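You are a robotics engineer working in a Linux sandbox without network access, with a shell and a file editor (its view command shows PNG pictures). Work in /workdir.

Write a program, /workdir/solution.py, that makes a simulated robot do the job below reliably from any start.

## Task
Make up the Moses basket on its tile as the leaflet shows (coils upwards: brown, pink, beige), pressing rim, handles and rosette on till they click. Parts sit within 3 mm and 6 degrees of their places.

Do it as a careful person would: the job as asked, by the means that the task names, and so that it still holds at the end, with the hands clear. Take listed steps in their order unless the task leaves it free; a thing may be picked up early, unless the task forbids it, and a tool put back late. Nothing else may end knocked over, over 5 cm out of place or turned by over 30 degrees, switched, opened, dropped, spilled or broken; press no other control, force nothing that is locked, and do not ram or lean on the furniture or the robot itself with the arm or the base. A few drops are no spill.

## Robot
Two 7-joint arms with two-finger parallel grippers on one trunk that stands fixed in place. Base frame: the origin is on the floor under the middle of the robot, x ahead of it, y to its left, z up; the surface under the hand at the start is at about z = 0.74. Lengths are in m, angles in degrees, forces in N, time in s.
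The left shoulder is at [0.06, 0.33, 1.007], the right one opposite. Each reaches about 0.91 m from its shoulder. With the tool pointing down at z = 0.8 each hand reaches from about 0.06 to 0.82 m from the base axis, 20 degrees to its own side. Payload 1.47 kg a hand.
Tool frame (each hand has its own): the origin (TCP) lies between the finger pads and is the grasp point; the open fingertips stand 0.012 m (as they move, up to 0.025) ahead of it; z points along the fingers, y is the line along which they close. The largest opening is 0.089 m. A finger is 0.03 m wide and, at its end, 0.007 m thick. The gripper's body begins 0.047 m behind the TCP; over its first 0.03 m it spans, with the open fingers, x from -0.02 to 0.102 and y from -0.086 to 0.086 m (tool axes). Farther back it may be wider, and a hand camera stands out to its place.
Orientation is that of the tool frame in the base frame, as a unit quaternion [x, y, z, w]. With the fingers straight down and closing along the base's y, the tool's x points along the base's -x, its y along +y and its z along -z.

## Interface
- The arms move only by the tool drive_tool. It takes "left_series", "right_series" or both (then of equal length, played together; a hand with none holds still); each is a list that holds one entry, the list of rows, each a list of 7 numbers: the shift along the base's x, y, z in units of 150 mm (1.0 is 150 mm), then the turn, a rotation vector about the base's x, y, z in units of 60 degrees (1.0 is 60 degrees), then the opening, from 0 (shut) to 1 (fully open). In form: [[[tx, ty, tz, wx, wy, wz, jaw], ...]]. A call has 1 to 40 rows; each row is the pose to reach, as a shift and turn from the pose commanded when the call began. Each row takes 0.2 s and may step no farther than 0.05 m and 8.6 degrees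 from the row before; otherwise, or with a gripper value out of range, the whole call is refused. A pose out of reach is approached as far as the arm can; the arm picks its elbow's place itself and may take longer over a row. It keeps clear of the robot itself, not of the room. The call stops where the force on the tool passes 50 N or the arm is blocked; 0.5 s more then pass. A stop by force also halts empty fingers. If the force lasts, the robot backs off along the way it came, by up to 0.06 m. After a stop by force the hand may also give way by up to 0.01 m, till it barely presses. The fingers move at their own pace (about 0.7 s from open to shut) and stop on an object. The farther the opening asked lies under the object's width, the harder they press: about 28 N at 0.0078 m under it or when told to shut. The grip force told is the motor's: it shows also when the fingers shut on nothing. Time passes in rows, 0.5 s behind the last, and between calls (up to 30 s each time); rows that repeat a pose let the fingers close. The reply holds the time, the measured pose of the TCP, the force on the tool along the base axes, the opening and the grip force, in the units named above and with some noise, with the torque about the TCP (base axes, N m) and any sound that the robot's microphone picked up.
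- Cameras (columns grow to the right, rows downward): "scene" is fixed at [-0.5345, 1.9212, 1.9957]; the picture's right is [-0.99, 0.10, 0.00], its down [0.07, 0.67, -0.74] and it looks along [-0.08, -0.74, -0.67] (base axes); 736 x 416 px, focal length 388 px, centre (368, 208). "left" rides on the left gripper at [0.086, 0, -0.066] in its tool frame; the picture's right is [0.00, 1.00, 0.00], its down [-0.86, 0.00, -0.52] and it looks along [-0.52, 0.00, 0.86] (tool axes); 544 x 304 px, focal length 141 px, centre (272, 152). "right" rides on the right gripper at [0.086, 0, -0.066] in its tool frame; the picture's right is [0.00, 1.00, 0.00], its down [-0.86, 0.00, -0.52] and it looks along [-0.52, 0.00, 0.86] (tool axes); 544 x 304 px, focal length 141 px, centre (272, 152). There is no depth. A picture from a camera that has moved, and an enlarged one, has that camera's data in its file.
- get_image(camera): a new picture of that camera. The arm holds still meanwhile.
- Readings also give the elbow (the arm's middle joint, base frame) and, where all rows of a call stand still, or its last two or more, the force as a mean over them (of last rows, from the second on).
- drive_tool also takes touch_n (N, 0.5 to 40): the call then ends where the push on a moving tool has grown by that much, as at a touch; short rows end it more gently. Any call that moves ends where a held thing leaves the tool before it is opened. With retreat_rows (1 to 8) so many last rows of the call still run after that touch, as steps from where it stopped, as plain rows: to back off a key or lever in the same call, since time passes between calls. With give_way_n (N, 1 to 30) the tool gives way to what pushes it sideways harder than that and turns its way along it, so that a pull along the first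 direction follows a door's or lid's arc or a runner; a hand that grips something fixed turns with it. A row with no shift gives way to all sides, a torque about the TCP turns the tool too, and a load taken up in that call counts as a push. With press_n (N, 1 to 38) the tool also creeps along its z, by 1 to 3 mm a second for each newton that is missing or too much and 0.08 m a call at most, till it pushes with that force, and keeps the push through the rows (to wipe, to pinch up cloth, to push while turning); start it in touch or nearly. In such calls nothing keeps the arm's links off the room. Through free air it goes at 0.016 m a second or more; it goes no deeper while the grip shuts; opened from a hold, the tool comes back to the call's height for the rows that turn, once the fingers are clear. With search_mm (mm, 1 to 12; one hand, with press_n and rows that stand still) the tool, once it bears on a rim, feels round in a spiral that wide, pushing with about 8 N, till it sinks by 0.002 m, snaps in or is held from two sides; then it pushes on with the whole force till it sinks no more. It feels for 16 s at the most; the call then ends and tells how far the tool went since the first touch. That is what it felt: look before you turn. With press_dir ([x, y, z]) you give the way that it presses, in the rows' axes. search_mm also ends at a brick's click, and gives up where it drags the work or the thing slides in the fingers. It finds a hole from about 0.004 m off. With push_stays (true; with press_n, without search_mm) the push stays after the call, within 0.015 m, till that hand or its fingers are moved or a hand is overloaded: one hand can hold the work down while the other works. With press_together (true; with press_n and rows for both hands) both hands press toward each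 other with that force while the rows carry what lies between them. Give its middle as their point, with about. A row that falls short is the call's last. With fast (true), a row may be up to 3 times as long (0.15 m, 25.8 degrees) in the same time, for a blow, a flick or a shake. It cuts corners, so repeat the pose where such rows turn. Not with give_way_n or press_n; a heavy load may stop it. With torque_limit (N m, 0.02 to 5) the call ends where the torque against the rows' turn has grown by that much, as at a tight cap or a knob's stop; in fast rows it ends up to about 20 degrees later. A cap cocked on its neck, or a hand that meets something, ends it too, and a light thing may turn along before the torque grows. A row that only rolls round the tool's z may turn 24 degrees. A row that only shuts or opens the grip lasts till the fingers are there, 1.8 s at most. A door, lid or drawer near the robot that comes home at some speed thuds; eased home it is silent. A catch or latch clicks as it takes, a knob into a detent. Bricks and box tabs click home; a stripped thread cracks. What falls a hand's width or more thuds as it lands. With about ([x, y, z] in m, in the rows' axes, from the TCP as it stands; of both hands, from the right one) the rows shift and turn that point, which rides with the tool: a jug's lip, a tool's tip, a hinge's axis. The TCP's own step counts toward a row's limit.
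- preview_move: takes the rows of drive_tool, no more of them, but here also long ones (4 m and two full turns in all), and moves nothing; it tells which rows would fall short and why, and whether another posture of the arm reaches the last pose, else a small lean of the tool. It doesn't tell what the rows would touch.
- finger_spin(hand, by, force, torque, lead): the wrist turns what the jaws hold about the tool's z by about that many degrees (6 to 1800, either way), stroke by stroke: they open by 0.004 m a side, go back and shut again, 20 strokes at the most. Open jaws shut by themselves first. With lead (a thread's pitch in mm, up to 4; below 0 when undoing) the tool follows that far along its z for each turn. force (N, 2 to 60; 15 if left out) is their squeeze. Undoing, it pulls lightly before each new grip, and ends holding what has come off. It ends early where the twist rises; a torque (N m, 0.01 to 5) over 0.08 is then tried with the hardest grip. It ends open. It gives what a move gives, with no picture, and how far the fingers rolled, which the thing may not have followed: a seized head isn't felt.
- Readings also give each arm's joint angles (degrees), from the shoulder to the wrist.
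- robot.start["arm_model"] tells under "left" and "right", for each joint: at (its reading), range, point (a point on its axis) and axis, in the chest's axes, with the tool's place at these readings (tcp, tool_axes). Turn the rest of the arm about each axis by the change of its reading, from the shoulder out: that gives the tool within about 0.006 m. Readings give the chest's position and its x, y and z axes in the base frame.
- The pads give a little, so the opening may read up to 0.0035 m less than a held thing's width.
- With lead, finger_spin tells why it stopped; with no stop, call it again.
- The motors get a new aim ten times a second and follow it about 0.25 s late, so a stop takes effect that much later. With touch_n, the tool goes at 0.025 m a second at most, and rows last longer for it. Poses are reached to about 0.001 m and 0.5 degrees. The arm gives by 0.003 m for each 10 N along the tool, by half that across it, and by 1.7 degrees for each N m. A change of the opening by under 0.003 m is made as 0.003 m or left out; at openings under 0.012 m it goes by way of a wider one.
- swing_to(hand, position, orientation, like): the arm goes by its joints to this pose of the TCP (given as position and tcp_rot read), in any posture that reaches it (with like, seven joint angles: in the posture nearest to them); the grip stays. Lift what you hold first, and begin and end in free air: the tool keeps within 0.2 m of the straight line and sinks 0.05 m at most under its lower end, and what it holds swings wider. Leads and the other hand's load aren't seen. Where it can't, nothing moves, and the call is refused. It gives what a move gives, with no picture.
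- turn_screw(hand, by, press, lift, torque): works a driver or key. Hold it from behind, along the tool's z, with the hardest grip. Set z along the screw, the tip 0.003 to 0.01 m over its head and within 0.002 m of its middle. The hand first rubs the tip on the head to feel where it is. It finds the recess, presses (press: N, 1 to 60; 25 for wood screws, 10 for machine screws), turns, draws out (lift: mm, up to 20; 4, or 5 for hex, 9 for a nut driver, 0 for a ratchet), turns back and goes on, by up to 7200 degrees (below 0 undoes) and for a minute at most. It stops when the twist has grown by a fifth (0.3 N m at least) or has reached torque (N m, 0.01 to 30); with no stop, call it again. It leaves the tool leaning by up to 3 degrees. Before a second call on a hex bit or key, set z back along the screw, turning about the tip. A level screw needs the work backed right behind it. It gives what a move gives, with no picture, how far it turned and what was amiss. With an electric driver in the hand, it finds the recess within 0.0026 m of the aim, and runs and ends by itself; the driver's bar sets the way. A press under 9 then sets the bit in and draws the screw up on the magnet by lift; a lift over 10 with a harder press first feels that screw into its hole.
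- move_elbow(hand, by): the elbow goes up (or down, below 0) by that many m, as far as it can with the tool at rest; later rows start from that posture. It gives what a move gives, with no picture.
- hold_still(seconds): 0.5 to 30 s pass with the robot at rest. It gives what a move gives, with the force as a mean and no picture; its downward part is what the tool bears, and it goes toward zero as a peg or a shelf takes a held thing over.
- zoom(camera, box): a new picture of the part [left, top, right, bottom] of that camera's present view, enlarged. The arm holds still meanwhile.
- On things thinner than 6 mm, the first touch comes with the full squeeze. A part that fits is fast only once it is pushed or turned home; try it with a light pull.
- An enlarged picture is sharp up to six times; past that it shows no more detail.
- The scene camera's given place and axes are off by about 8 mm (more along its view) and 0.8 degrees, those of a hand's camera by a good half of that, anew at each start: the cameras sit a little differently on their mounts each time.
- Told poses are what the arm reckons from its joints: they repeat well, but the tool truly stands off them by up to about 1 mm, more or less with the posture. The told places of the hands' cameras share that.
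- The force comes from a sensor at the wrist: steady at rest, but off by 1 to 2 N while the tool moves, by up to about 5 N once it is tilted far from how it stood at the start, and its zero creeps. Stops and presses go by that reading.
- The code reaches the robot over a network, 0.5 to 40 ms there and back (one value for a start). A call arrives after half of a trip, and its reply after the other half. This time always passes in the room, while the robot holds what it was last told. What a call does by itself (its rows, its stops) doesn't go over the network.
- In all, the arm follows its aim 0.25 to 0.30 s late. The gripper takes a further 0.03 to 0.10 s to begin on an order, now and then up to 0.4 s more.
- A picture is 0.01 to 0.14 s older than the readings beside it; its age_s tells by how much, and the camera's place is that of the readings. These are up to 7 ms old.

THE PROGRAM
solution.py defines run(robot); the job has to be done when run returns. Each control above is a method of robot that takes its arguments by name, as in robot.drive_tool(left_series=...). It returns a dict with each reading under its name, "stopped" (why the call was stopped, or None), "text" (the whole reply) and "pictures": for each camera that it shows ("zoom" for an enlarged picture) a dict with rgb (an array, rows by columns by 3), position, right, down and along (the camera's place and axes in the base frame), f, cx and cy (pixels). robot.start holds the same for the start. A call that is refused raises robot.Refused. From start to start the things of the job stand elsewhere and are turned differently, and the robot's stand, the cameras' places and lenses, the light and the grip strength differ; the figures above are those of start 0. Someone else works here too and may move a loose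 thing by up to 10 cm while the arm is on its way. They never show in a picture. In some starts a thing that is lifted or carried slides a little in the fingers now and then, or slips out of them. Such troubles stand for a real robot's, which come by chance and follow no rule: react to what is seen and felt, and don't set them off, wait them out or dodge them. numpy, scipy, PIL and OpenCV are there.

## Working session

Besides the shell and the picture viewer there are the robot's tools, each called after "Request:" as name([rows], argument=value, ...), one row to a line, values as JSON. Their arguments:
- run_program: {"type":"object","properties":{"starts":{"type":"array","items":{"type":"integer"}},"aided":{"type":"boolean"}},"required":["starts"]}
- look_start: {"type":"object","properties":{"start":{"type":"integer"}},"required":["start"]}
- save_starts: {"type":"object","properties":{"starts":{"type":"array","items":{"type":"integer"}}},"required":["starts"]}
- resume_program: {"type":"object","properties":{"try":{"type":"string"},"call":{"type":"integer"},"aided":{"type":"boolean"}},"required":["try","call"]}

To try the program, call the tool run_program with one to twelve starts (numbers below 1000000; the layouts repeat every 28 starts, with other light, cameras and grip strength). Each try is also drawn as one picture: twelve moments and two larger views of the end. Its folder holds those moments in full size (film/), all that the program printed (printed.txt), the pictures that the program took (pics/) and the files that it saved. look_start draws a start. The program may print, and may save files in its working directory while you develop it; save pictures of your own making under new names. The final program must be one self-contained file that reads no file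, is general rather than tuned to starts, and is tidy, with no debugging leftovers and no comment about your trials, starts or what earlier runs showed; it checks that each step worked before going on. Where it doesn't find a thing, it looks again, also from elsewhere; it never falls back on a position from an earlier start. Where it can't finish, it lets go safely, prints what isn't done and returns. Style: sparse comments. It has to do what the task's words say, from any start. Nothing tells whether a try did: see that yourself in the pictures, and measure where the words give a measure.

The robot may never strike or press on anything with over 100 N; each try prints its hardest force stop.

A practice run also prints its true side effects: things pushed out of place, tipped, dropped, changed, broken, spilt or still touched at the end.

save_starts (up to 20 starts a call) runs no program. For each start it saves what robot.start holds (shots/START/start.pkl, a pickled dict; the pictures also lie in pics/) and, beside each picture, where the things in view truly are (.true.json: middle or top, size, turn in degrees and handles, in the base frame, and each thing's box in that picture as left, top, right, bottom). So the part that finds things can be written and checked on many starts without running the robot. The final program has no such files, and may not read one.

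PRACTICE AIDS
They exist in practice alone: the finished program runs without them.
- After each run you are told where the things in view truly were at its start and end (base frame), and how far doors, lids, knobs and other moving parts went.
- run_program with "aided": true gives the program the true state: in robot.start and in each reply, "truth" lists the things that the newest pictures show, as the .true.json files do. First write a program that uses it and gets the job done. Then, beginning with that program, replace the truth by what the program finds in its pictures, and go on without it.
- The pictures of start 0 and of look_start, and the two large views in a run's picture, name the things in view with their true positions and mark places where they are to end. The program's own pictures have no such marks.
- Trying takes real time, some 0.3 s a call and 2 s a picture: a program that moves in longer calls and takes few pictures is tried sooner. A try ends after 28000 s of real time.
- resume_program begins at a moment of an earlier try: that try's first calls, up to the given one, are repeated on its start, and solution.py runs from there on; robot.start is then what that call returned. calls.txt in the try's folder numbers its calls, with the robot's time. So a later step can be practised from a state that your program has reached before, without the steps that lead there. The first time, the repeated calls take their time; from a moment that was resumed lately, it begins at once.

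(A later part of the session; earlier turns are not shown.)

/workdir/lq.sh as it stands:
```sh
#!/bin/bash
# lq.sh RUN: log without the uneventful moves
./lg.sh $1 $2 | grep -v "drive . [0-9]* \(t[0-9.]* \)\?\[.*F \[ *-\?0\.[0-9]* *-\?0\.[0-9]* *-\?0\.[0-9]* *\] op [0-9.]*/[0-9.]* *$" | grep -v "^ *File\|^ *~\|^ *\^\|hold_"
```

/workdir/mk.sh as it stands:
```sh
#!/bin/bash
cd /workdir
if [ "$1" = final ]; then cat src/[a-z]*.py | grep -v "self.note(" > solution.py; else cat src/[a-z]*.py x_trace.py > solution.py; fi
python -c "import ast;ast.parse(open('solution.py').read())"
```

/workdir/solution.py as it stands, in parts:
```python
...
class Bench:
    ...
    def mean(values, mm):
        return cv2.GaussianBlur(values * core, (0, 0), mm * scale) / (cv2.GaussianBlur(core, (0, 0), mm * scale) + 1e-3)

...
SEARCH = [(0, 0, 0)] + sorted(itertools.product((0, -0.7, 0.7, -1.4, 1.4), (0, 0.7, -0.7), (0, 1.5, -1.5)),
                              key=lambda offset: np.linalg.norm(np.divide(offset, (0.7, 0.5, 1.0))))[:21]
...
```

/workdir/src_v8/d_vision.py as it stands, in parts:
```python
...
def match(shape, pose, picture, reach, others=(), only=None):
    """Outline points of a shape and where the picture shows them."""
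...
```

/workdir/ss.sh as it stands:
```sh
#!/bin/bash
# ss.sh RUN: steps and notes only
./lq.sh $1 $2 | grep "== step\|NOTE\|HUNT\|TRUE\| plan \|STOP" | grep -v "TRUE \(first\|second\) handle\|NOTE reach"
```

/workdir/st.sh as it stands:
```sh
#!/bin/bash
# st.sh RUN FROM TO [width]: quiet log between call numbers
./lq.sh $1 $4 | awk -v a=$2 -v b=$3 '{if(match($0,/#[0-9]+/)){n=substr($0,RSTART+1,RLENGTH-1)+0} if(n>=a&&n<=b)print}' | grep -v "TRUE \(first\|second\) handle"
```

```bash
cd /workdir && for s in 69 70 75; do echo "=== $s"; ./ss.sh 045_$s | sed -n '/step first handle/,$p' | cut -c1-150 | awk '/NOTE short/{n++; if(n%4!=1)next} {print}' | head -70; done
```

```text
=== 69
== step first handle #478
 plan first handle (530.8 -313.4 748.6 y-8.6 t80.8) ('right', 'pitch', 0, 'width 8.2', False)
 plan first handle (528.9 -314.2 749.9 y-10.2 t85.9) ('right', 'pitch', 0, 'width 8.2', False)
== step first handle #493
 HUNT first handle (565.4 -282.2 754.6 y-74.5 t98.6) [ 578.49 -278.56 752.51] true None
 plan first handle (565.4 -282.2 754.9 y-74.5 t98.6) ('right', 'pitch', 0, 'width 28.2', False)
== step first handle #533
 plan first handle (573.2 -271.8 754.6 y-30.0 t98.0) ('right', 'pitch', 0.0, 'width 28.2', True)
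 NOTE short 4.5 of 4.7 off [-0.25 0.7 ]
 NOTE seated first handle [-0.41 -0.08 0. ] [-0. 0. -0.13] 0.7962962962962963 0.8169934640522876
== step second handle #599
 plan second handle (419.0 -90.0 745.6 y-141.0 t98.0) ('left', 'pitch', 0.0, 'width 28.2', True)
 NOTE short 4.5 of 4.7 off [0.01 0.88]
 NOTE short 3.5 of 4.7 off [ 0.51 -0.56]
 NOTE short 4.6 of 4.7 off [-0.06 -1.03]
 NOTE short 4.5 of 4.7 off [-0.84 0.42]
 NOTE short 3.7 of 4.7 off [ 1.6 -0.28]
 NOTE short 3.6 of 4.7 off [ 0.23 -0.46]
 NOTE TROUBLE the second handle does not go on
== step second handle #782
 plan second handle (580.0 -200.0 749.2 y-90.0 t0.0) ('right', 'pitch', 0.0, 'width 3.6', True)
 NOTE short 4.5 of 4.7 off [0.15 0.19]
 NOTE short 4.6 of 4.7 off [-0.14 0.12]
 NOTE short -0.1 of 4.7 off [ 0.8 -0.72]
 NOTE seated second handle [-0.5 0.22 0. ] [ 0. -0. 0.25] 0.7560975609756098 0.7636363636363637
== step rosette #894
 plan rosette (678.3 257.2 749.2 y0.0 t0.0) ('left', 'pitch', 0, 'width 12.0', False)
 plan rosette (679.2 258.3 749.2 y-3.1 t0.0) ('left', 'pitch', 0, 'width 12.0', False)
== step rosette #911
 plan rosette (600.0 80.0 749.2 y0.0 t0.0) ('right', 'pitch', 0.0, 'width 12.0', True)
 NOTE seated rosette [-0.79 -0.13 0. ] [-0. -0. 0.09] 1.0 1.0
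== step rosette #951
 NOTE seated rosette [-0.68 -0.13 0. ] [0. 0. 0.08] 1.0 1.0
 NOTE audit hood [ 0.38 0.53 -0.03] 0.9292035398230089
 NOTE audit first handle [-0.09 0.2 0. ] 0.8720379146919431
 NOTE audit second handle [-0.2 0.14 0. ] 0.8167053364269141
 NOTE audit rosette [-0.11 -0.05 0.01] 0.9289256198347108
=== 70
== step first handle #500
 plan first handle (524.4 -349.0 754.1 y107.0 t98.0) None
 NOTE TROUBLE the first handle lay where it could not be gripped
== step first handle #506
 HUNT first handle (561.9 -329.6 754.5 y-60.5 t97.8) [ 573.84 -322.86 752.63] true None
 plan first handle (561.9 -329.6 754.5 y-60.5 t97.8) ('right', 'pitch', 0.0, 'width 28.2', True)
 NOTE short 0.0 of 4.7 off [-0.7 -0. ]
 NOTE seated first handle [-0.48 -0.05 0. ] [-0. -0. 0.06] 0.8154761904761905 0.8203592814371258
== step second handle #571
 plan second handle (480.2 201.4 754.6 y-68.8 t119.9) ('left', 'pitch', 0, 'width 8.2', False)
 plan second handle (479.2 202.1 755.7 y-66.8 t121.3) ('left', 'pitch', 0.0, 'width 28.2', True)
 NOTE short 4.1 of 4.7 off [ 0.68 -0.43]
 NOTE short 3.2 of 4.7 off [-0.21 -0.76]
 NOTE short 3.4 of 4.7 off [ 0.22 -0.47]
 NOTE short 4.4 of 4.7 off [0.62 0.36]
 NOTE short 4.6 of 4.7 off [-0.03 1.16]
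 NOTE TROUBLE the second handle does not go on
== step second handle #756
 plan second handle (660.0 -20.0 748.8 y-90.0 t0.0) ('right', 'pitch', 0.0, 'width 3.6', True)
 NOTE short 4.3 of 4.7 off [ 0.27 -0.08]
 NOTE short 3.9 of 4.7 off [ 0.03 -0.85]
 NOTE short 4.7 of 4.7 off [-1.19 -0.56]
 NOTE seated second handle [-0.73 0.11 0. ] [ 0. -0. -0.16] 0.8224852071005917 0.7751479289940828
== step rosette #866
 plan rosette (678.2 292.0 748.8 y-4.0 t0.0) ('left', 'pitch', 0.0, 'width 12.0', True)
 NOTE seated rosette [-0.63 0.54 -0. ] [-0. 0. -0.27] 1.0 1.0
== step rosette #893
 NOTE seated rosette [-0.55 0.18 0. ] [-0. 0. -0.16] 0.9949238578680203 1.0
 NOTE audit hood [-0.53 -0.12 0.04] 0.8761061946902655
 NOTE audit first handle [-1.04 0.29 0. ] 0.8160919540229885
 NOTE audit second handle [-0.91 0.15 0. ] 0.7685185185185185
 NOTE audit rosette [-0.81 0.13 0.01] 0.8394276629570747
=== 75
== step first handle #516
 plan first handle (321.1 -390.0 745.5 y-28.0 t98.0) ('right', 'pitch', 0.0, 'width 28.2', True)
 #530 818.5s drive r 29 [ 356.1 -222.3 798.4] F [ 0.6 0.2 -0.2] op 25.7/0.1 STOP stopped in row 12 (right hand): the held thing left the tool; the com
 NOTE TROUBLE the first handle slipped out
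== step first handle #531
 HUNT first handle (346.5 -211.2 745.7 y-21.5 t97.4) [ 341.52 -223.87 743.87] true None
 plan first handle (346.5 -211.2 745.7 y-21.5 t97.4) ('right', 'pitch', 0.0, 'width 28.2', True)
 NOTE short 5.1 of 4.7 off [-0.49 0.43]
 NOTE seated first handle [-0.47 -0.01 0. ] [-0.01 -0. -0.21] 0.8074534161490683 0.7861635220125787
== step second handle #602
 plan second handle (324.1 -18.1 745.5 y-30.0 t98.0) ('left', 'pitch', 0.0, 'width 28.2', True)
 NOTE short 4.8 of 4.7 off [-0.68 0.13]
 NOTE short 4.7 of 4.7 off [0.04 0.28]
 NOTE short 4.4 of 4.7 off [0.61 0.86]
 NOTE short 4.5 of 4.7 off [0.78 0.35]
 NOTE short 4.6 of 4.7 off [-0.05 0.58]
 NOTE TROUBLE the second handle does not go on
== step second handle #785
 plan second handle (660.0 -120.0 749.1 y-90.0 t0.0) ('right', 'pitch', 0.0, 'width 3.6', True)
 NOTE short 5.8 of 4.7 off [0.36 0.13]
 NOTE short 4.7 of 4.7 off [-0.16 1.14]
 NOTE short 4.8 of 4.7 off [-0.78 0.66]
 NOTE short 4.5 of 4.7 off [-0.27 0.4 ]
 NOTE short 5.0 of 4.7 off [-1.65 -0.08]
 NOTE short 4.0 of 4.7 off [ 0.5 -0.43]
 NOTE TROUBLE the second handle does not go on
== step second handle #957
 plan second handle (660.0 -120.0 749.1 y-90.0 t0.0) ('right', 'pitch', 0.0, 'width 3.6', True)
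 NOTE short 4.7 of 4.7 off [-0.04 -0.41]
 NOTE short 4.6 of 4.7 off [-0.6 -0.39]
 NOTE short 4.8 of 4.7 off [0.25 1.14]
 NOTE seated second handle [-0.6 0.13 0. ] [ 0. -0. -0.04] 0.8284023668639053 0.8292682926829268
== step rosette #1067
 plan rosette (721.7 240.2 749.1 y0.0 t0.0) ('left', 'pitch', 0, 'width 12.0', False)
 plan rosette (721.8 241.1 749.1 y-2.4 t0.0) ('left', 'pitch', 0, 'width 12.0', False)
== step rosette #1084
 plan rosette (600.0 80.0 749.1 y0.0 t0.0) ('right', 'pitch', 0.0, 'width 12.0', True)
 NOTE short 4.6 of 4.7 off [-0.77 0.25]
 NOTE seated rosette [-0.42 0.07 0. ] [0. 0. 0.4] 1.0 1.0
== step rosette #1138
 NOTE seated rosette [-0.36 0.35 -0. ] [0. 0. 0.27] 1.0 1.0
 NOTE audit hood [ 0.07 -0.43 -0. ] 0.9375
 NOTE audit first handle [-0.45 0.21 0. ] 0.8787878787878788
 NOTE audit second handle [-0.2 0.03 0. ] 0.7995283018867925
 NOTE audit rosette [-0.05 0.55 0.01] 0.8834645669291339
```

```bash
cd /workdir && cat > t_tries.py <<'E'
import sys,re,glob
for b in sys.argv[1:]:
  for f in sorted(glob.glob('runs/%s_start*/log.txt'%b)):
    out=[];cur=None;plan=''
    for l in open(f):
        m=re.match(r'== step (.*) #',l)
        if m:cur=m.group(1)
        if l.lstrip().startswith('plan '):
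            m=re.search(r"\('(\w+)', 'pitch', \S+, 'width ([\d.]+)'",l)
            if m:plan=m.group(1)[0]+m.group(2)
        m=re.match(r'\s*fit_on (\w+)',l)
        if m:out.append([cur,m.group(1)[0],plan,0])
        if 'NOTE short' in l and out:out[-1][3]+=1
    print(f.split('/')[1].replace('_start','_'),' | '.join('%s %s(%s) %d'%(c[:6],h,p,n) for c,h,p,n in out if c in('first handle','second handle','hood','rosette') or n>1))
E
python t_tries.py 040 045; sed -n '/^def fitting_grips/,/^def /p' src/g_grips.py
```

```text
040_55 hood r(r55.0) 5 | first  l(r28.2) 5 | second r(l28.2) 1 | rosett l(l12.0) 17
040_56 mattre r(r36.0) 2 | hood r(r55.0) 7 | first  l(r28.2) 1 | second r(l28.2) 4 | rosett r(r12.0) 1
040_57 hood r(r55.0) 4 | first  r(l28.2) 4 | second r(l28.2) 8 | rosett r(r12.0) 4
040_58 
040_59 hood r(r55.0) 1 | first  l(r28.2) 3 | second r(l28.2) 8 | rosett l(l12.0) 2
040_60 hood r(r55.0) 1 | first  r(l28.2) 0 | first  r(l28.2) 2 | second r(l28.2) 1 | rosett l(l12.0) 1
040_61 lining l(l44.0) 6 | hood r(r55.0) 1 | first  l(r28.2) 22 | first  r(r3.6) 1 | second r(l28.2) 2 | rosett r(r12.0) 1
040_62 hood r(r55.0) 12 | first  r(l28.2) 18 | second l(r28.2) 3 | rosett l(l12.0) 1
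040_63 brown  r(r44.0) 21 | lining r(r44.0) 22 | lining r(r44.0) 10 | lining r(r44.0) 9 | lining r(r44.0) 5 | lining r(r44.0) 8
040_64 lining r(r44.0) 2 | hood r(r55.0) 10 | first  r(l28.2) 6 | second r(l28.2) 21 | rosett r(r12.0) 2
040_65 hood r(r55.0) 5 | first  l(r28.2) 2 | second r(l28.2) 1 | rosett r(r12.0) 2
040_66 hood r(r55.0) 1 | first  l(r28.2) 2 | second r(l28.2) 1 | rosett l(l12.0) 0 | rosett r(r12.0) 2
045_67 hood r(r55.0) 4 | first  r(l28.2) 2 | second r(l28.2) 4 | rosett r(r12.0) 2
045_68 hood r(r55.0) 1 | first  l(r28.2) 1 | second r(l28.2) 2 | rosett l(l12.0) 1
045_69 hood r(r55.0) 6 | first  l(r28.2) 3 | second r(l28.2) 22 | second r(r3.6) 12 | rosett r(r12.0) 2
045_70 hood r(r55.0) 12 | first  l(r28.2) 1 | second r(l28.2) 22 | second r(r3.6) 12 | rosett l(l12.0) 1
045_71 hood r(r55.0) 5 | first  r(l28.2) 1 | second r(l28.2) 1 | rosett r(r12.0) 1
045_72 hood r(r55.0) 2 | first  r(l28.2) 1 | second r(l28.2) 1 | rosett l(l12.0) 1
045_73 hood r(r55.0) 4 | first  r(l28.2) 4 | second r(l28.2) 1 | rosett l(l12.0) 1
045_74 hood r(r55.0) 15 | first  r(l28.2) 4 | second l(r28.2) 6 | rosett l(l12.0) 2
045_75 hood r(r55.0) 12 | first  l(r28.2) 2 | second r(l28.2) 22 | second r(r3.6) 22 | second r(r3.6) 12 | rosett r(r12.0) 4
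045_76 rim r(r59.3) 6 | hood r(r55.0) 1 | first  r(l28.2) 1 | second r(l28.2) 3 | rosett r(r12.0) 1
045_77 hood r(r55.0) 1 | first  l(r28.2) 3 | second r(l28.2) 4 | rosett l(l12.0) 1
045_78 hood r(r55.0) 0 | hood r(r55.0) 4 | first  l(r28.2) 1 | second r(l28.2) 2 | rosett l(l12.0) 1
def fitting_grips(part):
    """Upright grips, the camera at the foot end, that leave the fingers clear of the basket."""
    shape = part.shape
    width, top = 2 * shape.high[1] / MM, shape.high[2] / MM
    if shape is ROSETTE:
        return [Grip(0, 2.0, 12)]
    if shape is HANDLE:
        return [Grip(0, 10.8, 3.6, spare=10)]
    if shape is HOOD:
        return [Grip(2, 1.9, width)]
    if shape is LINING:
        return [Grip(0, 18.0, 44, spare=16)]
    if part.bedding:
        return [Grip(0, top - 6.0, width)]
    return [Grip(0, 1.5, width), Grip(0, 3.0, width, spare=7)]


PASSING_GRIP = Grip(-7, -3.0, 28.2, spare=8, frame=turn('y', -90) @ turn('x', 90))
PITCHES = 0, -12, 12, -22, 22, -32, 30, -42, -55


def pinches(part):
```

```bash
cd /workdir && ./st.sh 045_75 785 850 200 | cut -c1-170 | head -120
```

```text
== step second handle #785
 lay_down right #785
 fit468 gauge (525.3 -127.0 810.0 y-92.0 t0.4) d [-0.04 -0.02 0.1 ] [-0.01 0.04 -0.02] q 0.95
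 fit469 gauge (525.4 -127.1 810.2 y-92.1 t0.5) d [0.07 0.01 0.12] [-0.01 0.17 -0.08] q 0.95
 fit470 gauge (525.3 -127.0 810.0 y-92.0 t0.4) d [-0.01 -0. 0. ] [-0. -0. -0.] q 0.90
 held off by [-1.72 -0.11 1.55] [ 0.08 3.45 -0.56]
 #788 1171.2s drive r 18 t2 [ 660.3 -121.4 785.8] F [0.7 0.8 1.2] op 3.5/26.0 
 #790 1173.6s drive r 4 [ 659.7 -122.6 800. ] F [ 0.5 1. -0.4] op 10.9/0.1 
 take second handle #791
 plan second handle (660.0 -120.0 749.1 y-90.0 t0.0) ('right', 'pitch', 0.0, 'width 3.6', True)
 fit471 trace (660.8 -118.7 749.7 y-90.4 t0.3) d [-1.31 0.82 0.59] [-0.15 0.27 -0.41] q 0.96
 fit472 trace (661.1 -119.0 750.2 y-90.5 t0.5) d [0.34 0.3 0.46] [ 0.06 -0.73 -0.13] q 0.98
 fit473 trace (661.0 -119.0 750.1 y-90.4 t0.3) d [-0.08 -0.14 -0.08] [-0.05 0.21 0.14] q 0.95
 NOTE reach -0.2 left 11.7
 fit474 gauge (661.3 -119.7 750.6 y-89.7 t0.4) d [ 1.31 0.15 -0.01] [ 0.17 -0.15 0.65] q 1.00
 fit475 gauge (661.3 -119.9 750.7 y-89.7 t1.5) d [ 0.27 -0.01 0.07] [-0.03 -1.15 0.01] q 1.00
 fit476 gauge (661.3 -119.7 750.6 y-89.7 t0.4) d [ 0.02 0.01 -0. ] [0. 0. 0.01] q 1.00
 held off by [ 1.53 0. -0.2 ] [ 0.27 0.15 -0.67]
 fit_on right #802
 #804 1192.1s drive r 4 [ 525.8 -125.7 850.2] F [0. 1. 0.2] op 3.5/25.5 
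 fit477 gauge (526.0 -126.8 815.5 y-90.1 t0.5) d [ 0.04 0.02 -0.01] [ 0.01 -0.06 0.03] q 0.95
 fit478 gauge (526.0 -126.9 815.7 y-90.2 t0.5) d [0.14 0. 0.19] [ 0.02 -0.01 -0.03] q 0.95
 fit479 gauge (526.0 -126.8 815.5 y-90.2 t0.5) d [ 0. 0. -0.] [-0. -0. -0.] q 0.95
 held off by [ 1.54 -0.02 -0.19] [ 0.28 0.21 -0.7 ]
 fit480 drift (551.7 -128.4 791.6 y-90.9 t0.0) d [ 0.85 -0.14 0. ] [ 0. -0. -0.36] q 0.84
 fit481 sight_pins (551.7 -127.8 791.6 y-90.9 t0.0) d [-0.63 0.04 -0. ] [-0. -0. 0.] q 1.00
 #809 1196.5s drive r 11 t2.0 [ 525.9 -126.2 841. ] F [0.4 1. 0.2] op 3.5/26.2 TOUCH@3 
 NOTE short 5.8 of 4.7 off [0.36 0.13]
 fit482 gauge (526.1 -125.4 815.5 y-90.7 t0.2) d [-0.75 0.01 0. ] [0.01 0.08 0. ] q 0.96
 fit483 gauge (526.1 -125.5 815.5 y-90.7 t0.4) d [0.09 0. 0.01] [ 0.02 -0.53 -0.02] q 0.96
 fit484 gauge (526.1 -125.4 815.5 y-90.7 t0.2) d [-0.02 -0. 0. ] [-0. -0. -0.] q 0.96
 held off by [ 0.82 -0.01 0.93] [ 0.29 0.12 -0.7 ]
 fit485 drift (551.8 -128.3 791.6 y-90.9 t0.0) d [0.58 0.06 0. ] [ 0. 0. -0.01] q 0.79
 fit486 sight_pins (551.9 -127.7 791.6 y-90.9 t0.0) d [-0.59 0.12 -0. ] [-0. -0. 0.01] q 1.00
 #816 1203.7s drive r 11 t2.0 [ 525.3 -126.7 840.5] F [0.2 0.8 0. ] op 3.5/25.4 TOUCH@5 
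 NOTE short 4.2 of 4.7 off [ 0.25 -0.6 ]
 #818 1206.2s drive r 4 [ 526.4 -125.8 851.4] F [ 0.3 1. -0.2] op 3.5/25.0 
 fit487 gauge (527.0 -126.2 815.6 y-90.8 t0.3) d [ 0.04 -0.03 0. ] [-0.02 -0.2 -0.04] q 0.74
 fit488 gauge (527.0 -126.4 815.6 y-90.9 t1.1) d [ 0.17 -0.02 0.02] [-0.03 -0.85 -0.1 ] q 0.73
 fit489 gauge (527.0 -126.2 815.6 y-90.8 t0.3) d [-0. -0.01 0. ] [-0. -0. -0.01] q 0.74
 held off by [0.74 0.02 0.93] [ 0.28 0.32 -0.65]
 fit490 drift (551.7 -128.2 791.6 y-90.9 t0.0) d [ 0.5 -0.19 0. ] [ 0. 0. -0.04] q 0.78
 fit491 sight_pins (551.8 -127.7 791.6 y-90.9 t0.0) d [-0.56 0.06 -0. ] [-0. -0. 0.] q 1.00
 #823 1210.8s drive r 11 t2.0 [ 526.3 -125.4 840.9] F [ 0.6 1.1 -0.3] op 3.5/25.7 TOUCH@4 
 NOTE short 4.6 of 4.7 off [-0.94 0.58]
 #825 1213.3s drive r 4 [ 525.4 -127. 851.3] F [ 0.2 1. -0.5] op 3.5/25.0 
 fit492 gauge (525.9 -127.0 815.4 y-90.7 t0.2) d [0.03 0.04 0. ] [ 0.02 -0.14 0.06] q 0.96
 fit493 gauge (525.9 -127.0 815.4 y-90.8 t0.4) d [0.08 0. 0.01] [ 0.01 -0.45 -0.02] q 1.00
 fit494 gauge (525.9 -126.9 815.4 y-90.7 t0.2) d [-0. 0. 0.] [0. 0. 0.] q 0.96
 held off by [ 0.69 -0.01 0.94] [ 0.3 0.46 -0.71]
 fit495 drift (551.6 -128.2 791.6 y-91.0 t0.0) d [ 0.56 -0.19 0. ] [ 0. 0. -0.08] q 0.82
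 fit496 sight_pins (551.8 -127.8 791.6 y-91.0 t0.0) d [-0.47 0.19 -0. ] [-0. -0. 0.02] q 1.00
 #828 1215.2s drive r 5 [ 525.3 -126.8 846.5] F [0.3 1. 0.3] op 3.5/25.8 
 #829 1216.5s drive r 4 [ 525.5 -128. 843.5] F [0.5 1. 0. ] op 3.5/26.3 
 #830 1218.0s drive r 11 t2.0 [ 525.5 -127.9 840.4] F [0.2 1. 0. ] op 3.5/25.7 TOUCH@5 
 NOTE short 4.1 of 4.7 off [ 1.23 -0.25]
 #831 1219.2s drive r 3 [ 525.6 -127.6 845.9] F [ 0.3 1. -0.4] op 3.5/25.6 
 fit497 gauge (526.1 -126.7 815.2 y-90.8 t0.1) d [ 0.07 -0. 0. ] [ 0. -0.05 -0.01] q 0.91
 fit498 gauge (526.1 -126.7 815.2 y-90.8 t0.2) d [0.04 0.01 0.01] [ 0.02 -0.2 -0.03] q 0.86
 fit499 gauge (526.1 -126.7 815.2 y-90.8 t0.1) d [-0.01 0. 0. ] [-0. -0. -0.] q 0.91
 held off by [ 0.72 -0.01 0.83] [ 0.3 0.51 -0.7 ]
 fit500 drift (551.6 -128.2 791.6 y-90.9 t0.0) d [ 0.47 -0.18 0. ] [0. 0. 0.07] q 0.76
 fit501 sight_pins (551.8 -127.7 791.6 y-90.9 t0.0) d [-0.59 0.18 -0. ] [-0. -0. 0.02] q 1.00
 #837 1225.2s drive r 11 t2.0 [ 526.9 -126.4 840.9] F [0.1 1. 0.4] op 3.5/25.7 TOUCH@4 
 NOTE short 4.7 of 4.7 off [-0.16 1.14]
 #839 1227.7s drive r 4 [ 525. -126.4 850.8] F [ 0.5 1. -0.2] op 3.5/25.8 
 fit502 gauge (525.7 -126.6 815.3 y-90.8 t0.2) d [0.02 0. 0. ] [ 0. -0.15 -0.01] q 0.96
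 fit503 gauge (525.7 -126.7 815.3 y-90.8 t0.5) d [0.06 0.01 0.01] [ 0.02 -0.37 -0.04] q 1.00
 fit504 gauge (525.7 -126.6 815.3 y-90.8 t0.2) d [-0. 0. 0.] [-0. -0. -0.] q 0.96
 held off by [ 0.64 -0.01 0.83] [ 0.31 0.66 -0.69]
 fit505 drift (551.7 -128.3 791.6 y-90.8 t0.0) d [ 0.63 -0.11 0. ] [0. 0. 0.09] q 0.82
 fit506 sight_pins (551.7 -127.7 791.6 y-90.8 t0.0) d [-0.6 0.05 -0. ] [-0. -0. 0.] q 1.00
 #842 1229.6s drive r 5 [ 524.3 -126.8 846.1] F [0.4 1. 0.2] op 3.5/25.3 
 #844 1232.2s drive r 11 t2.0 [ 524.5 -126.5 841.1] F [0.4 1. 0.8] op 3.5/26.0 TOUCH@4 
 NOTE short 4.9 of 4.7 off [-0.39 -1.2 ]
 #845 1233.4s drive r 3 [ 525. -126.6 846.9] F [ 0.3 1. -0.3] op 3.5/25.5 
 fit507 gauge (526.3 -126.6 815.0 y-90.8 t0.1) d [-0.13 -0.02 0. ] [-0.01 0.02 -0.04] q 0.82
 fit508 gauge (526.3 -126.6 815.0 y-90.9 t0.2) d [0.01 0. 0. ] [ 0.01 -0.11 -0.04] q 0.86
 fit509 gauge (526.3 -126.6 815.0 y-90.8 t0.1) d [-0. -0. 0.] [-0. -0. -0.01] q 0.82
 held off by [0.52 0.01 1.03] [ 0.3 0.63 -0.64]
 fit510 drift (551.5 -128.2 791.6 y-90.9 t0.0) d [ 0.55 -0.23 0. ] [ 0. 0. -0.08] q 0.81
 fit511 sight_pins (551.7 -127.6 791.6 y-90.8 t0.0) d [-0.63 0.17 -0. ] [-0. -0. 0.02] q 1.00
```

```bash
cd /workdir && cat > t_tries2.py <<'E'
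import sys,re,glob,numpy as np
import solution as S
np.set_printoptions(precision=2,suppress=True,linewidth=200)
R={}
for b in sys.argv[1:]:
  for f in sorted(glob.glob('runs/%s_start*/log.txt'%b)):
    out=[];cur=None
    for l in open(f):
        m=re.match(r'== step (.*) #',l)
        if m:cur=m.group(1)
        m=re.match(r'\s*fit_on (\w+)',l)
        if m:out.append([cur,m.group(1)[0],[],None])
        m=re.search(r'NOTE short (\S+) of (\S+) off \[([^\]]*)\]',l)
        if m and out:out[-1][2].append((float(m.group(1)),float(m.group(2)),*map(float,m.group(3).split())))
        m=re.search(r'gauge \(\s*(\S+)\s+(\S+)',l)
        if m and out:out[-1][3]=float(m.group(1))
        m=re.search(r'sight_pins \(\s*(\S+)\s+(\S+)',l)
        if m and out and out[-1][3]:out[-1].append(out[-1][3]-float(m.group(1)))
    for o in out:
        c,h,T=o[:3]
        if T and c in('first handle','second handle','hood','rosette'):
            side=''
            if 'handle' in c and len(o)>4:side='far' if o[4]>0 else 'near'
            ok=T[-1][0]<T[-1][1]-2.5
            R.setdefault((c.split()[-1],side,h),[]).append((f.split('/')[1],ok,len(T),T))
for k,v in sorted(R.items()):
    print(k,len(v),'tries',[n for _,ok,n,T in v])
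    A=np.array([T[-1][2:] for _,ok,n,T in v if ok]);print('   at success off mean',A.mean(0),'sd',A.std(0))
    B=np.array([S.SEARCH[n-1] for _,ok,n,T in v if ok]);print('   search mean',B.mean(0),'sd',B.std(0))
    C=np.array([t[2:] for _,ok,n,T in v for t in T[:len(T)-ok]]);print('   at miss off mean',C.mean(0),'sd',C.std(0),len(C))
print(S.SEARCH)
E
python t_tries2.py 031 033 034 040 045
```

```text
('handle', 'far', 'l') 27 tries [2, 17, 7, 1, 1, 1, 1, 1, 1, 17, 1, 2, 4, 3, 2, 5, 1, 3, 22, 2, 2, 1, 3, 1, 2, 3, 1]
   at success off mean [-0.19  0.21] sd [0.5  0.35]
   search mean [-0.19  0.03  0.06] sd [0.46 0.13 0.29]
   at miss off mean [0.03 0.13] sd [0.55 0.53] 81
('handle', 'far', 'r') 29 tries [5, 1, 1, 1, 6, 4, 1, 1, 4, 5, 3, 3, 1, 1, 1, 2, 2, 5, 4, 2, 1, 18, 6, 2, 1, 1, 4, 4, 1]
   at success off mean [0.02 0.12] sd [0.54 0.42]
   search mean [0.12 0.02 0.  ] sd [0.41 0.29 0.  ]
   at miss off mean [-0.18  0.13] sd [0.55 0.45] 62
('handle', 'near', 'l') 9 tries [13, 1, 22, 22, 3, 10, 2, 3, 6]
   at success off mean [-0.19 -0.03] sd [0.35 0.52]
   search mean [-0.4  -0.2   0.21] sd [0.35 0.32 0.52]
   at miss off mean [0.05 0.06] sd [0.6  0.58] 75
('handle', 'near', 'r') 47 tries [12, 11, 1, 1, 6, 4, 2, 1, 18, 1, 1, 2, 10, 2, 6, 2, 13, 1, 10, 1, 1, 2, 10, 1, 4, 8, 8, 1, 2, 21, 1, 1, 4, 2, 22, 12, 22, 12, 1, 1, 1, 22, 22, 12, 3, 4, 2]
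   at success off mean [ 0.19 -0.15] sd [0.5  0.39]
   search mean [ 0.1  -0.15  0.  ] sd [0.44 0.32 0.46]
   at miss off mean [-0.07  0.14] sd [0.66 0.57] 264
('hood', '', 'l') 1 tries [1]
   at success off mean [ 0.4 -0.1] sd [0. 0.]
   search mean [0. 0. 0.] sd [0. 0. 0.]
   at miss off mean nan sd nan 0
('hood', '', 'r') 55 tries [12, 4, 3, 1, 1, 4, 12, 3, 4, 2, 15, 1, 3, 11, 3, 12, 22, 12, 6, 2, 4, 2, 2, 1, 11, 6, 4, 2, 1, 10, 4, 18, 2, 5, 7, 4, 1, 1, 1, 12, 10, 5, 1, 4, 1, 6, 12, 5, 2, 4, 15, 12, 1, 1, 4]
   at success off mean [ 0.29 -0.12] sd [0.63 0.46]
   search mean [ 0.22 -0.09  0.08] sd [0.48 0.38 0.34]
   at miss off mean [0.27 0.1 ] sd [0.56 0.53] 260
('rosette', '', 'l') 22 tries [22, 22, 2, 1, 9, 22, 1, 1, 1, 1, 22, 17, 2, 1, 1, 1, 1, 1, 1, 2, 1, 1]
   at success off mean [-0.09  0.27] sd [0.65 0.38]
   search mean [-0.12  0.04  0.  ] sd [0.35 0.16 0.  ]
   at miss off mean [0.07 0.08] sd [0.62 0.61] 115
('rosette', '', 'r') 31 tries [2, 2, 1, 6, 1, 2, 1, 2, 1, 1, 2, 2, 1, 4, 1, 1, 1, 2, 1, 1, 1, 4, 1, 2, 2, 2, 2, 2, 1, 4, 1]
   at success off mean [0.1  0.02] sd [0.37 0.41]
   search mean [ 0.07 -0.02  0.  ] sd [0.21 0.12 0.  ]
   at miss off mean [-0.12  0.15] sd [0.49 0.46] 26
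[(0, 0, 0), (0, 0, 0), (-0.7, 0, 0), (0.7, 0, 0), (0, 0.7, 0), (0, -0.7, 0), (0, 0, 1.5), (0, 0, -1.5), (-0.7, 0.7, 0), (-0.7, -0.7, 0), (0.7, 0.7, 0), (0.7, -0.7, 0), (-0.7, 0, 1.5), (-0.7, 0, -1.5), (0.7, 0, 1.5), (0.7, 0, -1.5), (-1.4, 0, 0), (1.4, 0, 0), (0, 0.7, 1.5), (0, 0.7, -1.5), (0, -0.7, 1.5), (0, -0.7, -1.5)]/workdir/t_tries2.py:30: RuntimeWarning: Mean of empty slice.
  C=np.array([t[2:] for _,ok,n,T in v for t in T[:len(T)-ok]]);print('   at miss off mean',C.mean(0),'sd',C.std(0),len(C))
numpy/_core/_methods.py:144: RuntimeWarning: invalid value encountered in scalar divide
  ret = ret.dtype.type(ret / rcount)
numpy/_core/_methods.py:222: RuntimeWarning: Degrees of freedom <= 0 for slice
  ret = _var(a, axis=axis, dtype=dtype, out=out, ddof=ddof,
numpy/_core/_methods.py:180: RuntimeWarning: invalid value encountered in divide
  arrmean = um.true_divide(arrmean, div, out=arrmean,
numpy/_core/_methods.py:214: RuntimeWarning: invalid value encountered in scalar divide
  ret = ret.dtype.type(ret / rcount)
```

```bash
cd /workdir && ./ss.sh 045_68 | cut -c1-170 | sed -n '1,/step mattress/p' | grep -v "NOTE thread"; for s in 67 72 75 77; do echo == $s;  ./ss.sh 045_$s | cut -c1-150 | sed -n '/step brown/,/step rim/p' | grep -v " plan " | head -22; done
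```

```text
== step lining #74
 plan lining (546.4 225.2 749.2 y28.0 t0.0) ('left', 'pitch', 0.0, 'width 44.0', True)
 NOTE short 0.6 of 5.0 off [ 0.44 -0.39]
 NOTE seated lining [ 0.05 -0.28 -0. ] [ 0. -0. -0.08] 0.8446969696969697 0.9578544061302682
== step brown coil #96
 plan brown coil (501.0 -137.5 745.7 y115.8 t8.0) ('right', 'pitch', 0.0, 'width 53.6', True)
 NOTE seated brown coil [ 0.21 -0.82 -0. ] [-0. 0. 2.22] 0.2663755458515284 0.46715328467153283
 NOTE TROUBLE the brown coil is not on its seat
== step brown coil #130
 NOTE tile [ 0.19 -0.68] 0.9240943070730305
 HUNT brown coil (599.9 20.6 782.8 y-89.6 t7.6) [600.01 21.11 786.86] true None
 NOTE seated brown coil [ 0.94 0.22 -0. ] [0. 0. 0.26] 0.6376146788990825 0.8444444444444444
== step pink coil #153
 plan pink coil (674.9 195.5 749.2 y90.0 t0.0) ('left', 'pitch', 0.0, 'width 55.4', True)
 NOTE seated pink coil [-0.08 0.13 -0. ] [ 0. -0. 0.84] 0.9318181818181818 0.9354838709677419
== step beige coil #186
 plan beige coil (727.2 -57.7 749.2 y0.0 t0.0) ('right', 'pitch', -12, 'width 57.1', False)
== step beige coil #201
 plan beige coil (440.0 -20.0 740.2 y0.0 t0.0) ('right', 'pitch', 0.0, 'width 57.1', True)
 NOTE seated beige coil [ 0.79 -0.05 -0. ] [-0. -0. -0.83] 0.8537414965986394 0.852112676056338
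== step rim #239
 plan rim (757.6 69.2 749.2 y157.0 t0.0) ('left', 'pitch', -12, 'width 59.3', False)
== step rim #254
 #257 435.2s drive l 18 t2 [683.4 174.3 775.9] F [0.3 0.1 1. ] op 57.6/1.6 STOP stopped in row 15 (left hand): the held thing left the tool; the commanded pose is now the
 plan rim (680.0 180.0 749.2 y120.0 t0.0) ('left', 'pitch', 0.0, 'width 59.3', True)
 #273 458.1s drive l 4 t5 [680.3 180.9 774.2] F [-0.3 0. 0. ] op 57.6/2.1 STOP stopped in row 1 (left hand): the held thing left the tool; the commanded pose is now the m
 NOTE TROUBLE the rim did not come up
== step rim #276
 HUNT rim (681.2 180.6 748.6 y121.3 t0.3) [681.21 180.54 755.16] true None
 plan rim (681.2 180.6 749.3 y121.3 t0.3) ('left', 'pitch', 0.0, 'width 59.3', True)
 NOTE short 1.3 of 5.8 off [ 0.2 -0.12]
 NOTE seated rim [-0.42 0.02 -0. ] [-0. -0.01 0.18] 0.8206521739130435 0.7978723404255319
== step rim #314
 #333 570.7s drive l 8 [600. 22.2 844.2] F [ 0.1 -0.2 0. ] op 44.8/0.2 STOP stopped in row 3 (left hand): the held thing left the tool; the commanded pose is now the meas
 NOTE seated rim [ 0.38 0.08 -0. ] [-0. -0.01 -0.22] 0.7868421052631579 0.7690288713910761
== step mattress #335
== 67
== step brown coil #96
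 NOTE thread 0.004 lean -2.9 at [-0.15 0.44 -3.86] False
 NOTE thread 0.008 lean -5.4 at [ 0.9 0.22 -4.36] True
 NOTE thread 0.012 lean -5.6 at [ 1.44 0.33 -4.8 ] True
 NOTE seated brown coil [ 0.48 1.28 -0. ] [ 0. 0. -2.85] 0.29831932773109243 0.4280155642023346
 NOTE TROUBLE the brown coil is not on its seat
== step brown coil #127
 NOTE tile [-0.72 -0.45] 0.938912645082468
 HUNT brown coil (600.7 -178.7 785.3 y-90.1 t9.9) [ 601.18 -178.17 789.25] true None
 NOTE seated brown coil [-0.04 -0.76 0. ] [-0. 0. 0.84] 0.7043010752688172 0.9017341040462428
== step pink coil #151
 NOTE thread 0.004 lean -1.5 at [ 0.17 0.19 -3.35] False
 NOTE thread 0.008 lean -4.8 at [ 0.33 0.11 -5.95] True
 NOTE thread 0.012 lean -1.6 at [ 0.98 0.51 -4.94] True
 NOTE seated pink coil [1.02 0.09 0. ] [-0. 0. -0.01] 0.9446494464944649 0.9597069597069597
== step beige coil #184
 NOTE thread 0.004 lean -0.0 at [ 0.52 -0.55 -4.65] False
 NOTE thread 0.008 lean -0.0 at [ 0.2 -0.61 -7.65] False
 NOTE thread 0.012 lean -0.1 at [ 0.29 -0.43 -12.06] False
 NOTE seated beige coil [-0.09 0.46 0. ] [ 0. -0. 0.35] 0.8958333333333334 0.8433333333333334
== step rim #216
== 72
== step brown coil #99
 NOTE thread 0.004 lean 0.8 at [-0.48 0.05 -4.46] False
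 NOTE thread 0.008 lean 4.5 at [-0.77 0.07 -8.19] False
 NOTE thread 0.012 lean 6.4 at [ -1.33 -0.13 -12.18] False
 NOTE seated brown coil [-3.37 -0.93 0. ] [0. 0. 1.64] 0.328125 0.7290322580645161
 NOTE TROUBLE the brown coil is not on its seat
== step brown coil #129
 NOTE tile [-0.41 1.23] 0.9155722326454033
 HUNT brown coil (550.6 -29.6 785.1 y-89.7 t7.8) [550.53 -30.17 789.13] true None
 NOTE seated brown coil [-2.03 -1.27 -0. ] [-0. -0. -0.07] 0.6698113207547169 0.7014218009478673
== step pink coil #160
 NOTE thread 0.004 lean 0.3 at [-0.48 0.25 -4.06] False
 NOTE thread 0.008 lean 0.2 at [-0.7 0.41 -8.6 ] False
 NOTE thread 0.012 lean 0.0 at [ -0.63 0.57 -11.69] False
 NOTE seated pink coil [ 0.62 -0.52 -0. ] [-0. -0. 0.11] 0.9390243902439024 0.9437751004016064
== step beige coil #192
== step beige coil #208
 NOTE thread 0.004 lean 0.2 at [-0.48 -0.21 -4.67] False
 NOTE thread 0.008 lean 0.2 at [-0.62 -0.29 -9.26] False
 NOTE thread 0.012 lean 0.1 at [ -0.49 -0.3 -12. ] False
 NOTE seated beige coil [ 1.23 -0.14 -0. ] [-0. -0.01 -0.09] 0.8862876254180602 0.8929765886287625
== step rim #245
== 75
== step brown coil #98
 NOTE thread 0.004 lean -0.7 at [ 0.75 -0.12 -3.49] False
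 NOTE thread 0.008 lean -4.5 at [ 0.08 0.13 -7.01] False
 NOTE thread 0.012 lean -3.3 at [ 0.88 0. -12.82] False
 NOTE seated brown coil [ 0.59 -0.54 -0. ] [-0. 0. 0.9] 0.32751091703056767 0.620253164556962
 NOTE TROUBLE the brown coil is not on its seat
== step brown coil #133
 NOTE tile [-0.26 -0.15] 0.9300742574257426
 HUNT brown coil (551.4 -129.8 787.7 y-89.6 t9.9) [ 551.4 -129.13 791.74] true None
 NOTE seated brown coil [-0.26 -0.23 0. ] [0. 0. 1.93] 0.7611111111111111 0.8700564971751412
== step pink coil #163
 NOTE thread 0.004 lean -0.4 at [ 0.33 -0.12 -3.94] False
 NOTE thread 0.008 lean -2.5 at [-0.02 -0.25 -5.57] True
 NOTE thread 0.012 lean 0.2 at [ 1.02 0.19 -6.16] True
 NOTE seated pink coil [-0.3 0.58 -0. ] [-0. -0. -0.39] 0.9336283185840708 0.9565217391304348
== step beige coil #196
 #212 365.1s drive r 18 [ 563.9 -207.8 835.4] F [0. 0.2 0. ] op 55.0/0.1 STOP stopped in row 9 (right hand): the held thing left the tool; the command
 NOTE TROUBLE the beige coil slipped out
== step beige coil #213
 HUNT beige coil (565.8 -204.8 774.7 y-42.1 t39.1) [ 565.13 -207.29 777.88] true None
 NOTE thread 0.004 lean -3.1 at [-0.33 -0.53 -4.34] False
 NOTE thread 0.008 lean -0.2 at [ 0.56 -0.32 -7.67] False
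== 77
== step brown coil #96
 NOTE thread 0.004 lean 3.4 at [ 0.5 0.38 -3.48] False
 NOTE thread 0.008 lean 0.6 at [-1.02 -0.18 -8.37] False
 NOTE thread 0.012 lean 0.6 at [ -1.08 0.14 -12.16] False
 NOTE seated brown coil [-0.04 0.26 0. ] [ 0. -0. -0.19] 0.8324607329842932 0.82
== step pink coil #129
 NOTE thread 0.004 lean 4.1 at [-0.05 0.11 -3.93] False
 NOTE thread 0.008 lean 4.4 at [-0.97 -0.42 -7.72] False
 NOTE thread 0.012 lean 8.4 at [ -1.92 0.42 -10.92] False
 NOTE seated pink coil [-2.31 0.13 0. ] [-0. -0. -0.91] 0.2222222222222222 0.9693486590038314
 NOTE TROUBLE the pink coil is not on its seat
== step pink coil #165
 NOTE tile [-0.07 1.64] 0.9370758790869833
 HUNT pink coil (550.1 -29.6 786.1 y-90.0 t8.6) [550.12 -30.24 790.1 ] true None
 NOTE seated pink coil [-0.74 -0.38 0. ] [-0. -0. -0.2] 0.9543568464730291 0.9426229508196722
== step beige coil #197
 #211 361.4s drive r 31 [ 612.1 -179.1 822.8] F [-0.7 -0.6 -0.3] op 54.9/0.0 STOP stopped in row 5 (right hand): the held thing left the tool; the com
 NOTE TROUBLE the beige coil slipped out
== step beige coil #212
 HUNT beige coil (705.2 -214.8 750.3 y-138.5 t0.8) [ 705.16 -214.76 754.31] true None
 NOTE thread 0.004 lean 0.8 at [-0.51 0.12 -4.87] False
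 NOTE thread 0.008 lean 1.2 at [ 0.12 0.51 -8.11] False
```

```bash
cd /workdir && ./mk.sh final && python lint.py | grep -v "^unused"; awk 'length>120 {print FILENAME": "FNR": "length}' solution.py; grep -n "note\b\|note(\|open(\|pickle\|truth\|print(\|import " solution.py; echo; sed -n 1,40p solution.py; grep -n "#" solution.py | cut -c1-140; grep -n -i -E "trial|earlier run|start [0-9]|batch|practice|debug|showed" solution.py; rm -rf src_v9; cp -r src src_v9; cp solution.py final_v9.py
```

```text
never used run
2:import copy
3:import itertools
5:import cv2
6:import numpy as np
7:from scipy import ndimage
8:from scipy.spatial import cKDTree
9:from scipy.spatial.transform import Rotation
800:def footprint(shape, pose):
814:            seen[part.shape] = [(score, T, footprint(part.shape, T)) for score, T in found[:10] if score > 0.3]
1587:        taken = [footprint(part.shape, part.pose) for part in known]
1619:        others = [footprint(*body) for body in self.bodies(part)]
1621:                if score > 0.35 and not any(overlap(footprint(part.shape, pose), area) for area in others)]
2281:                print(f'Not done: the {part.name} lies off its place')
2283:        print('Not done:', ', '.join(part.name for part in job.unfinished()), '-', trouble)
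2288:            print('While clearing away,', trouble)

"""Makes up the Moses basket on its tile, finding every part with the hand cameras."""
import copy
import itertools

import cv2
import numpy as np
from scipy import ndimage
from scipy.spatial import cKDTree
from scipy.spatial.transform import Rotation

MM = 0.001
UP = np.array([0.0, 0.0, 1.0])
inv = np.linalg.inv


class Trouble(Exception):
    """A step did not work out."""


# ---------------------------------------------------------------- poses (4x4)

def shift(x=0.0, y=0.0, z=0.0):
    T = np.eye(4)
    T[:3, 3] = x, y, z
    return T


def turn(axis, degrees):
    T = np.eye(4)
    T[:3, :3] = Rotation.from_euler(axis, degrees, degrees=True).as_matrix()
    return T


def twist(v):
    T = shift(*v[:3])
    T[:3, :3] = Rotation.from_rotvec(v[3:6]).as_matrix()
    return T


def apply(T, points):
20:# ---------------------------------------------------------------- poses (4x4)
110:# ---------------------------------------------------------------- kinematics
172:# ---------------------------------------------------------------- shapes (given in mm)
296:# ---------------------------------------------------------------- pictures and outlines
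498:# ---------------------------------------------------------------- the kit, as on the leaflet
631:# ---------------------------------------------------------------- finding parts by colour and silhouette
929:# ---------------------------------------------------------------- one arm
1099:# ---------------------------------------------------------------- grips
1199:# ---------------------------------------------------------------- what is where, and what is free
1427:# ---------------------------------------------------------------- getting about and looking
1782:# ---------------------------------------------------------------- the job
1796:    # ---- taking a part
1964:    # ---- moving a part with shut fingers
2024:    # ---- passing a handle from hand to hand
2071:    # ---- fitting a part
```

```bash
cd /workdir && cat src/f_hand.py
```

```text
# ---------------------------------------------------------------- one arm

GIVE = 0.7 * MM
HOLDING = 0.7


def between(A, B, step=0.045, spin=0.0):
    """Poses from A to B in steps that a row allows, turning by spin degrees about the vertical on the way."""
    rest = rotvec(turn('z', -spin) @ B @ inv(A))
    way = B[:3, 3] - A[:3, 3]
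    count = max(1, int(np.ceil(max(np.linalg.norm(way) / step,
                                   (abs(spin) + np.degrees(np.linalg.norm(rest))) / 8.0))))
    poses = []
    for s in np.arange(1, count + 1) / count:
        T = turn('z', s * spin) @ twist(np.r_[0, 0, 0, s * rest]) @ A
        T[:3, 3] = A[:3, 3] + s * way
        poses.append(T)
    return poses


def camera_view(point, yaw, pitch, distance, aside=0.0):
    """Tool pose whose camera sees a point from this distance, aside degrees towards the fingers."""
    tool = down(yaw, pitch)
    ray = tool @ MOUNT @ turn('x', -aside)
    return shift(*(np.asarray(point) - ray[:3, 3] - distance * ray[:3, 2])) @ tool


class Hand:
    """aim is the pose last commanded, pose the one last read; load is a held part and its pose in the tool.

    fix is how the camera is off its mount, bias how this arm's reckoning is off the other's.
    """

    def __init__(self, robot, side):
        self.robot, self.side = robot, side
        self.outward = 1 if side == 'left' else -1
        self.chain = Chain(robot.start['arm_model'][side], np.array(robot.start['chest position']))
        self.home = shift(0.3, 0.035 + 0.415 * self.outward, 1.08) @ down(180)
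        self.fix, self.bias = np.eye(4), np.zeros(3)
        self.cast = rough_cast(robot.start['pictures'][side]['rgb'])
        self.asked, self.snapped = WIDEST, False
        self.load = self.grip = self.first_hold = None
        self.read(robot.start)
        self.aim = self.pose

    def read(self, reply):
        self.pose = shift(*(reply[self.side + '_position'] + self.bias))
        self.pose[:3, :3] = Rotation.from_quat(reply[self.side + '_tcp_rot']).as_matrix()
        self.opening = reply[self.side + '_opening']
        self.squeeze = reply[self.side + '_grasp_force']
        self.force = np.array(reply[self.side + '_contact_force'])
        self.joints = np.radians(reply[self.side + '_joint angles'])
        self.snapped |= any(word in reply.get('text', '') for word in ('snap', 'click'))
        self.reply = reply

    def reaches(self, *poses):
        return all(T[1, 3] * self.outward > 0.1 - 0.55 * T[0, 3] and self.chain.solve(T) is not None
                   for T in poses)

    def drive(self, poses, settle=2, **options):
        """Plays poses as rows; tells whether the hand got to the last one."""
        poses = list(poses) + list(poses[-1:]) * settle
        while poses:
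            rows = []
            for T in poses[:40]:
                way, spin = T[:3, 3] - self.aim[:3, 3], np.degrees(rotvec(T @ inv(self.aim)))
                if np.linalg.norm(spin) > 165:
                    break
                rows.append([*(way / 0.15).tolist(), *(spin / 60).tolist(), float(self.asked / WIDEST)])
            try:
                self.read(self.robot.drive_tool(**{self.side + '_series': [rows]}, **options))
            except self.robot.Refused as refusal:
                raise Trouble(f'the {self.side} arm refused a move: {refusal}')
            self.aim, poses = poses[len(rows) - 1], poses[len(rows):]
            distance, angle = gap(self.aim, self.pose)
            if (self.reply['stopped'] or 'out of reach' in self.reply['text'] or angle > 5
                    or distance > 0.015 + GIVE * np.linalg.norm(self.force)):
                self.aim = self.pose
                return False
        return True

    def line(self, target, step=0.045, **options):
        return self.drive(between(self.aim, target, step), **options)

    def raised(self, pose, height):
        """A pose lifted to some height at least, and drawn in as far as the arm needs."""
        pose = at_height(pose, max(pose[2, 3], height))
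        inwards = (self.chain.shoulder - pose[:3, 3]) * (1, 1, 0)
        poses = (shift(*share * inwards) @ pose for share in np.arange(0, 0.3, 0.02))
        return next((T for T in poses if self.chain.solve(T, margin=4.0) is not None), pose)

    def rise(self, height):
        clear = self.raised(self.aim, min(height, self.aim[2, 3] + 0.04))
        self.drive(between(self.aim, clear) + between(clear, self.raised(clear, height)))

    def creep(self, target, step=0.002):
        """Goes down to a pose, taking up on the way what the arm stands off sideways; gives that share."""
        self.line(lifted(target, 0.003), step)
        self.line(shift(*(target - self.pose)[:2, 3] * 0.7) @ target, step)
        return shift(*(self.aim - target)[:2, 3])

    def press(self, force=41, dwell=0):
        """Pushes straight down from a touch till something snaps or yields, or a force has been kept for some seconds.

        The arm bends outwards under the load, which is taken up.
        """
        start, touch = self.aim, self.pose
        outwards = (start[:3, 3] - self.chain.shoulder) * (1, 1, 0)
        slant = UP + 0.33 * outwards / np.linalg.norm(outwards)
        for _ in range(20):
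            slid = self.pose[:3, 3] - touch[:3, 3]
            if self.snapped or np.linalg.norm(slid[:2]) > 0.0025 or slid[2] < -0.008:
                break
            step = (0.25 * MM * self.force - 0.5 * slid) * (1, 1, 0) - 2 * MM * slant
            if self.force[2] > force and dwell > 0:
                self.rest(2)
                dwell -= 2
            elif self.force[2] > force or not self.line(shift(*step) @ self.aim, MM, settle=3):
                break
        self.line(at_height(start, self.pose[2, 3]), 0.004, settle=3)

    def slack(self):
        return self.squeeze < HOLDING / 2 or self.opening < min(2 * MM, self.grip.width / 2)

    def rest(self, seconds=0.5):
        self.read(self.robot.hold_still(seconds=seconds))

    def spin_to(self, target):
        """The turn about the vertical that takes the wrist to a pose without meeting its end stop."""
        q = self.chain.solve(target, margin=3.0)
        if q is None:
            return None
        bearing = [np.arctan2(*(T[:3, 3] - self.chain.shoulder)[1::-1]) for T in (self.aim, target)]
        needed = np.degrees(bearing[1] - bearing[0] - self.chain.roll_sense * (q[6] - self.joints[6]))
        R = target @ inv(self.aim)
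        return needed + wrap(np.degrees(np.arctan2(R[1, 0] - R[0, 1], R[0, 0] + R[1, 1])) - needed)

    def swing(self, target):
        """Goes by the joints into the elbow-up posture; for use in free air."""
        q = self.chain.solve(target, margin=3.0)
        if q is None:
            return False
        try:
            self.read(self.robot.swing_to(
                hand=self.side, position=(target[:3, 3] - self.bias).tolist(), like=np.degrees(q).tolist(),
                orientation=Rotation.from_matrix(target[:3, :3]).as_quat().tolist()))
        except self.robot.Refused:
            return False
        arrived = gap(target, self.pose)[0] < 0.003 and not self.reply['stopped']
        self.aim = target if arrived else self.pose
        return arrived

    def jaws(self, opening):
        self.asked = float(np.clip(opening, 0.0, WIDEST))
        self.drive([self.aim], settle=1)

    def look(self, point, span):
        """An enlarged picture that shows about span m round a point."""
        local = apply(inv(self.pose @ MOUNT @ self.fix), point)
        whole = self.robot.start['pictures'][self.side]
        size = np.array(whole['rgb'].shape[1::-1])
        half = size / 2 / np.clip(size[1] * local[2] / (whole['f'] * span), 1.0, 6.0)
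        middle = np.array([whole['cx'], whole['cy']]) + whole['f'] * local[:2] / max(local[2], 0.01)
        middle = np.clip(middle, half, size - half)
        reply = self.robot.zoom(camera=self.side, box=np.r_[middle - half, middle + half].tolist())
        picture = Picture(reply['pictures']['zoom'], self.fix, self.bias, self.opening, self.cast)
        self.cast = picture.cast
        return picture
```

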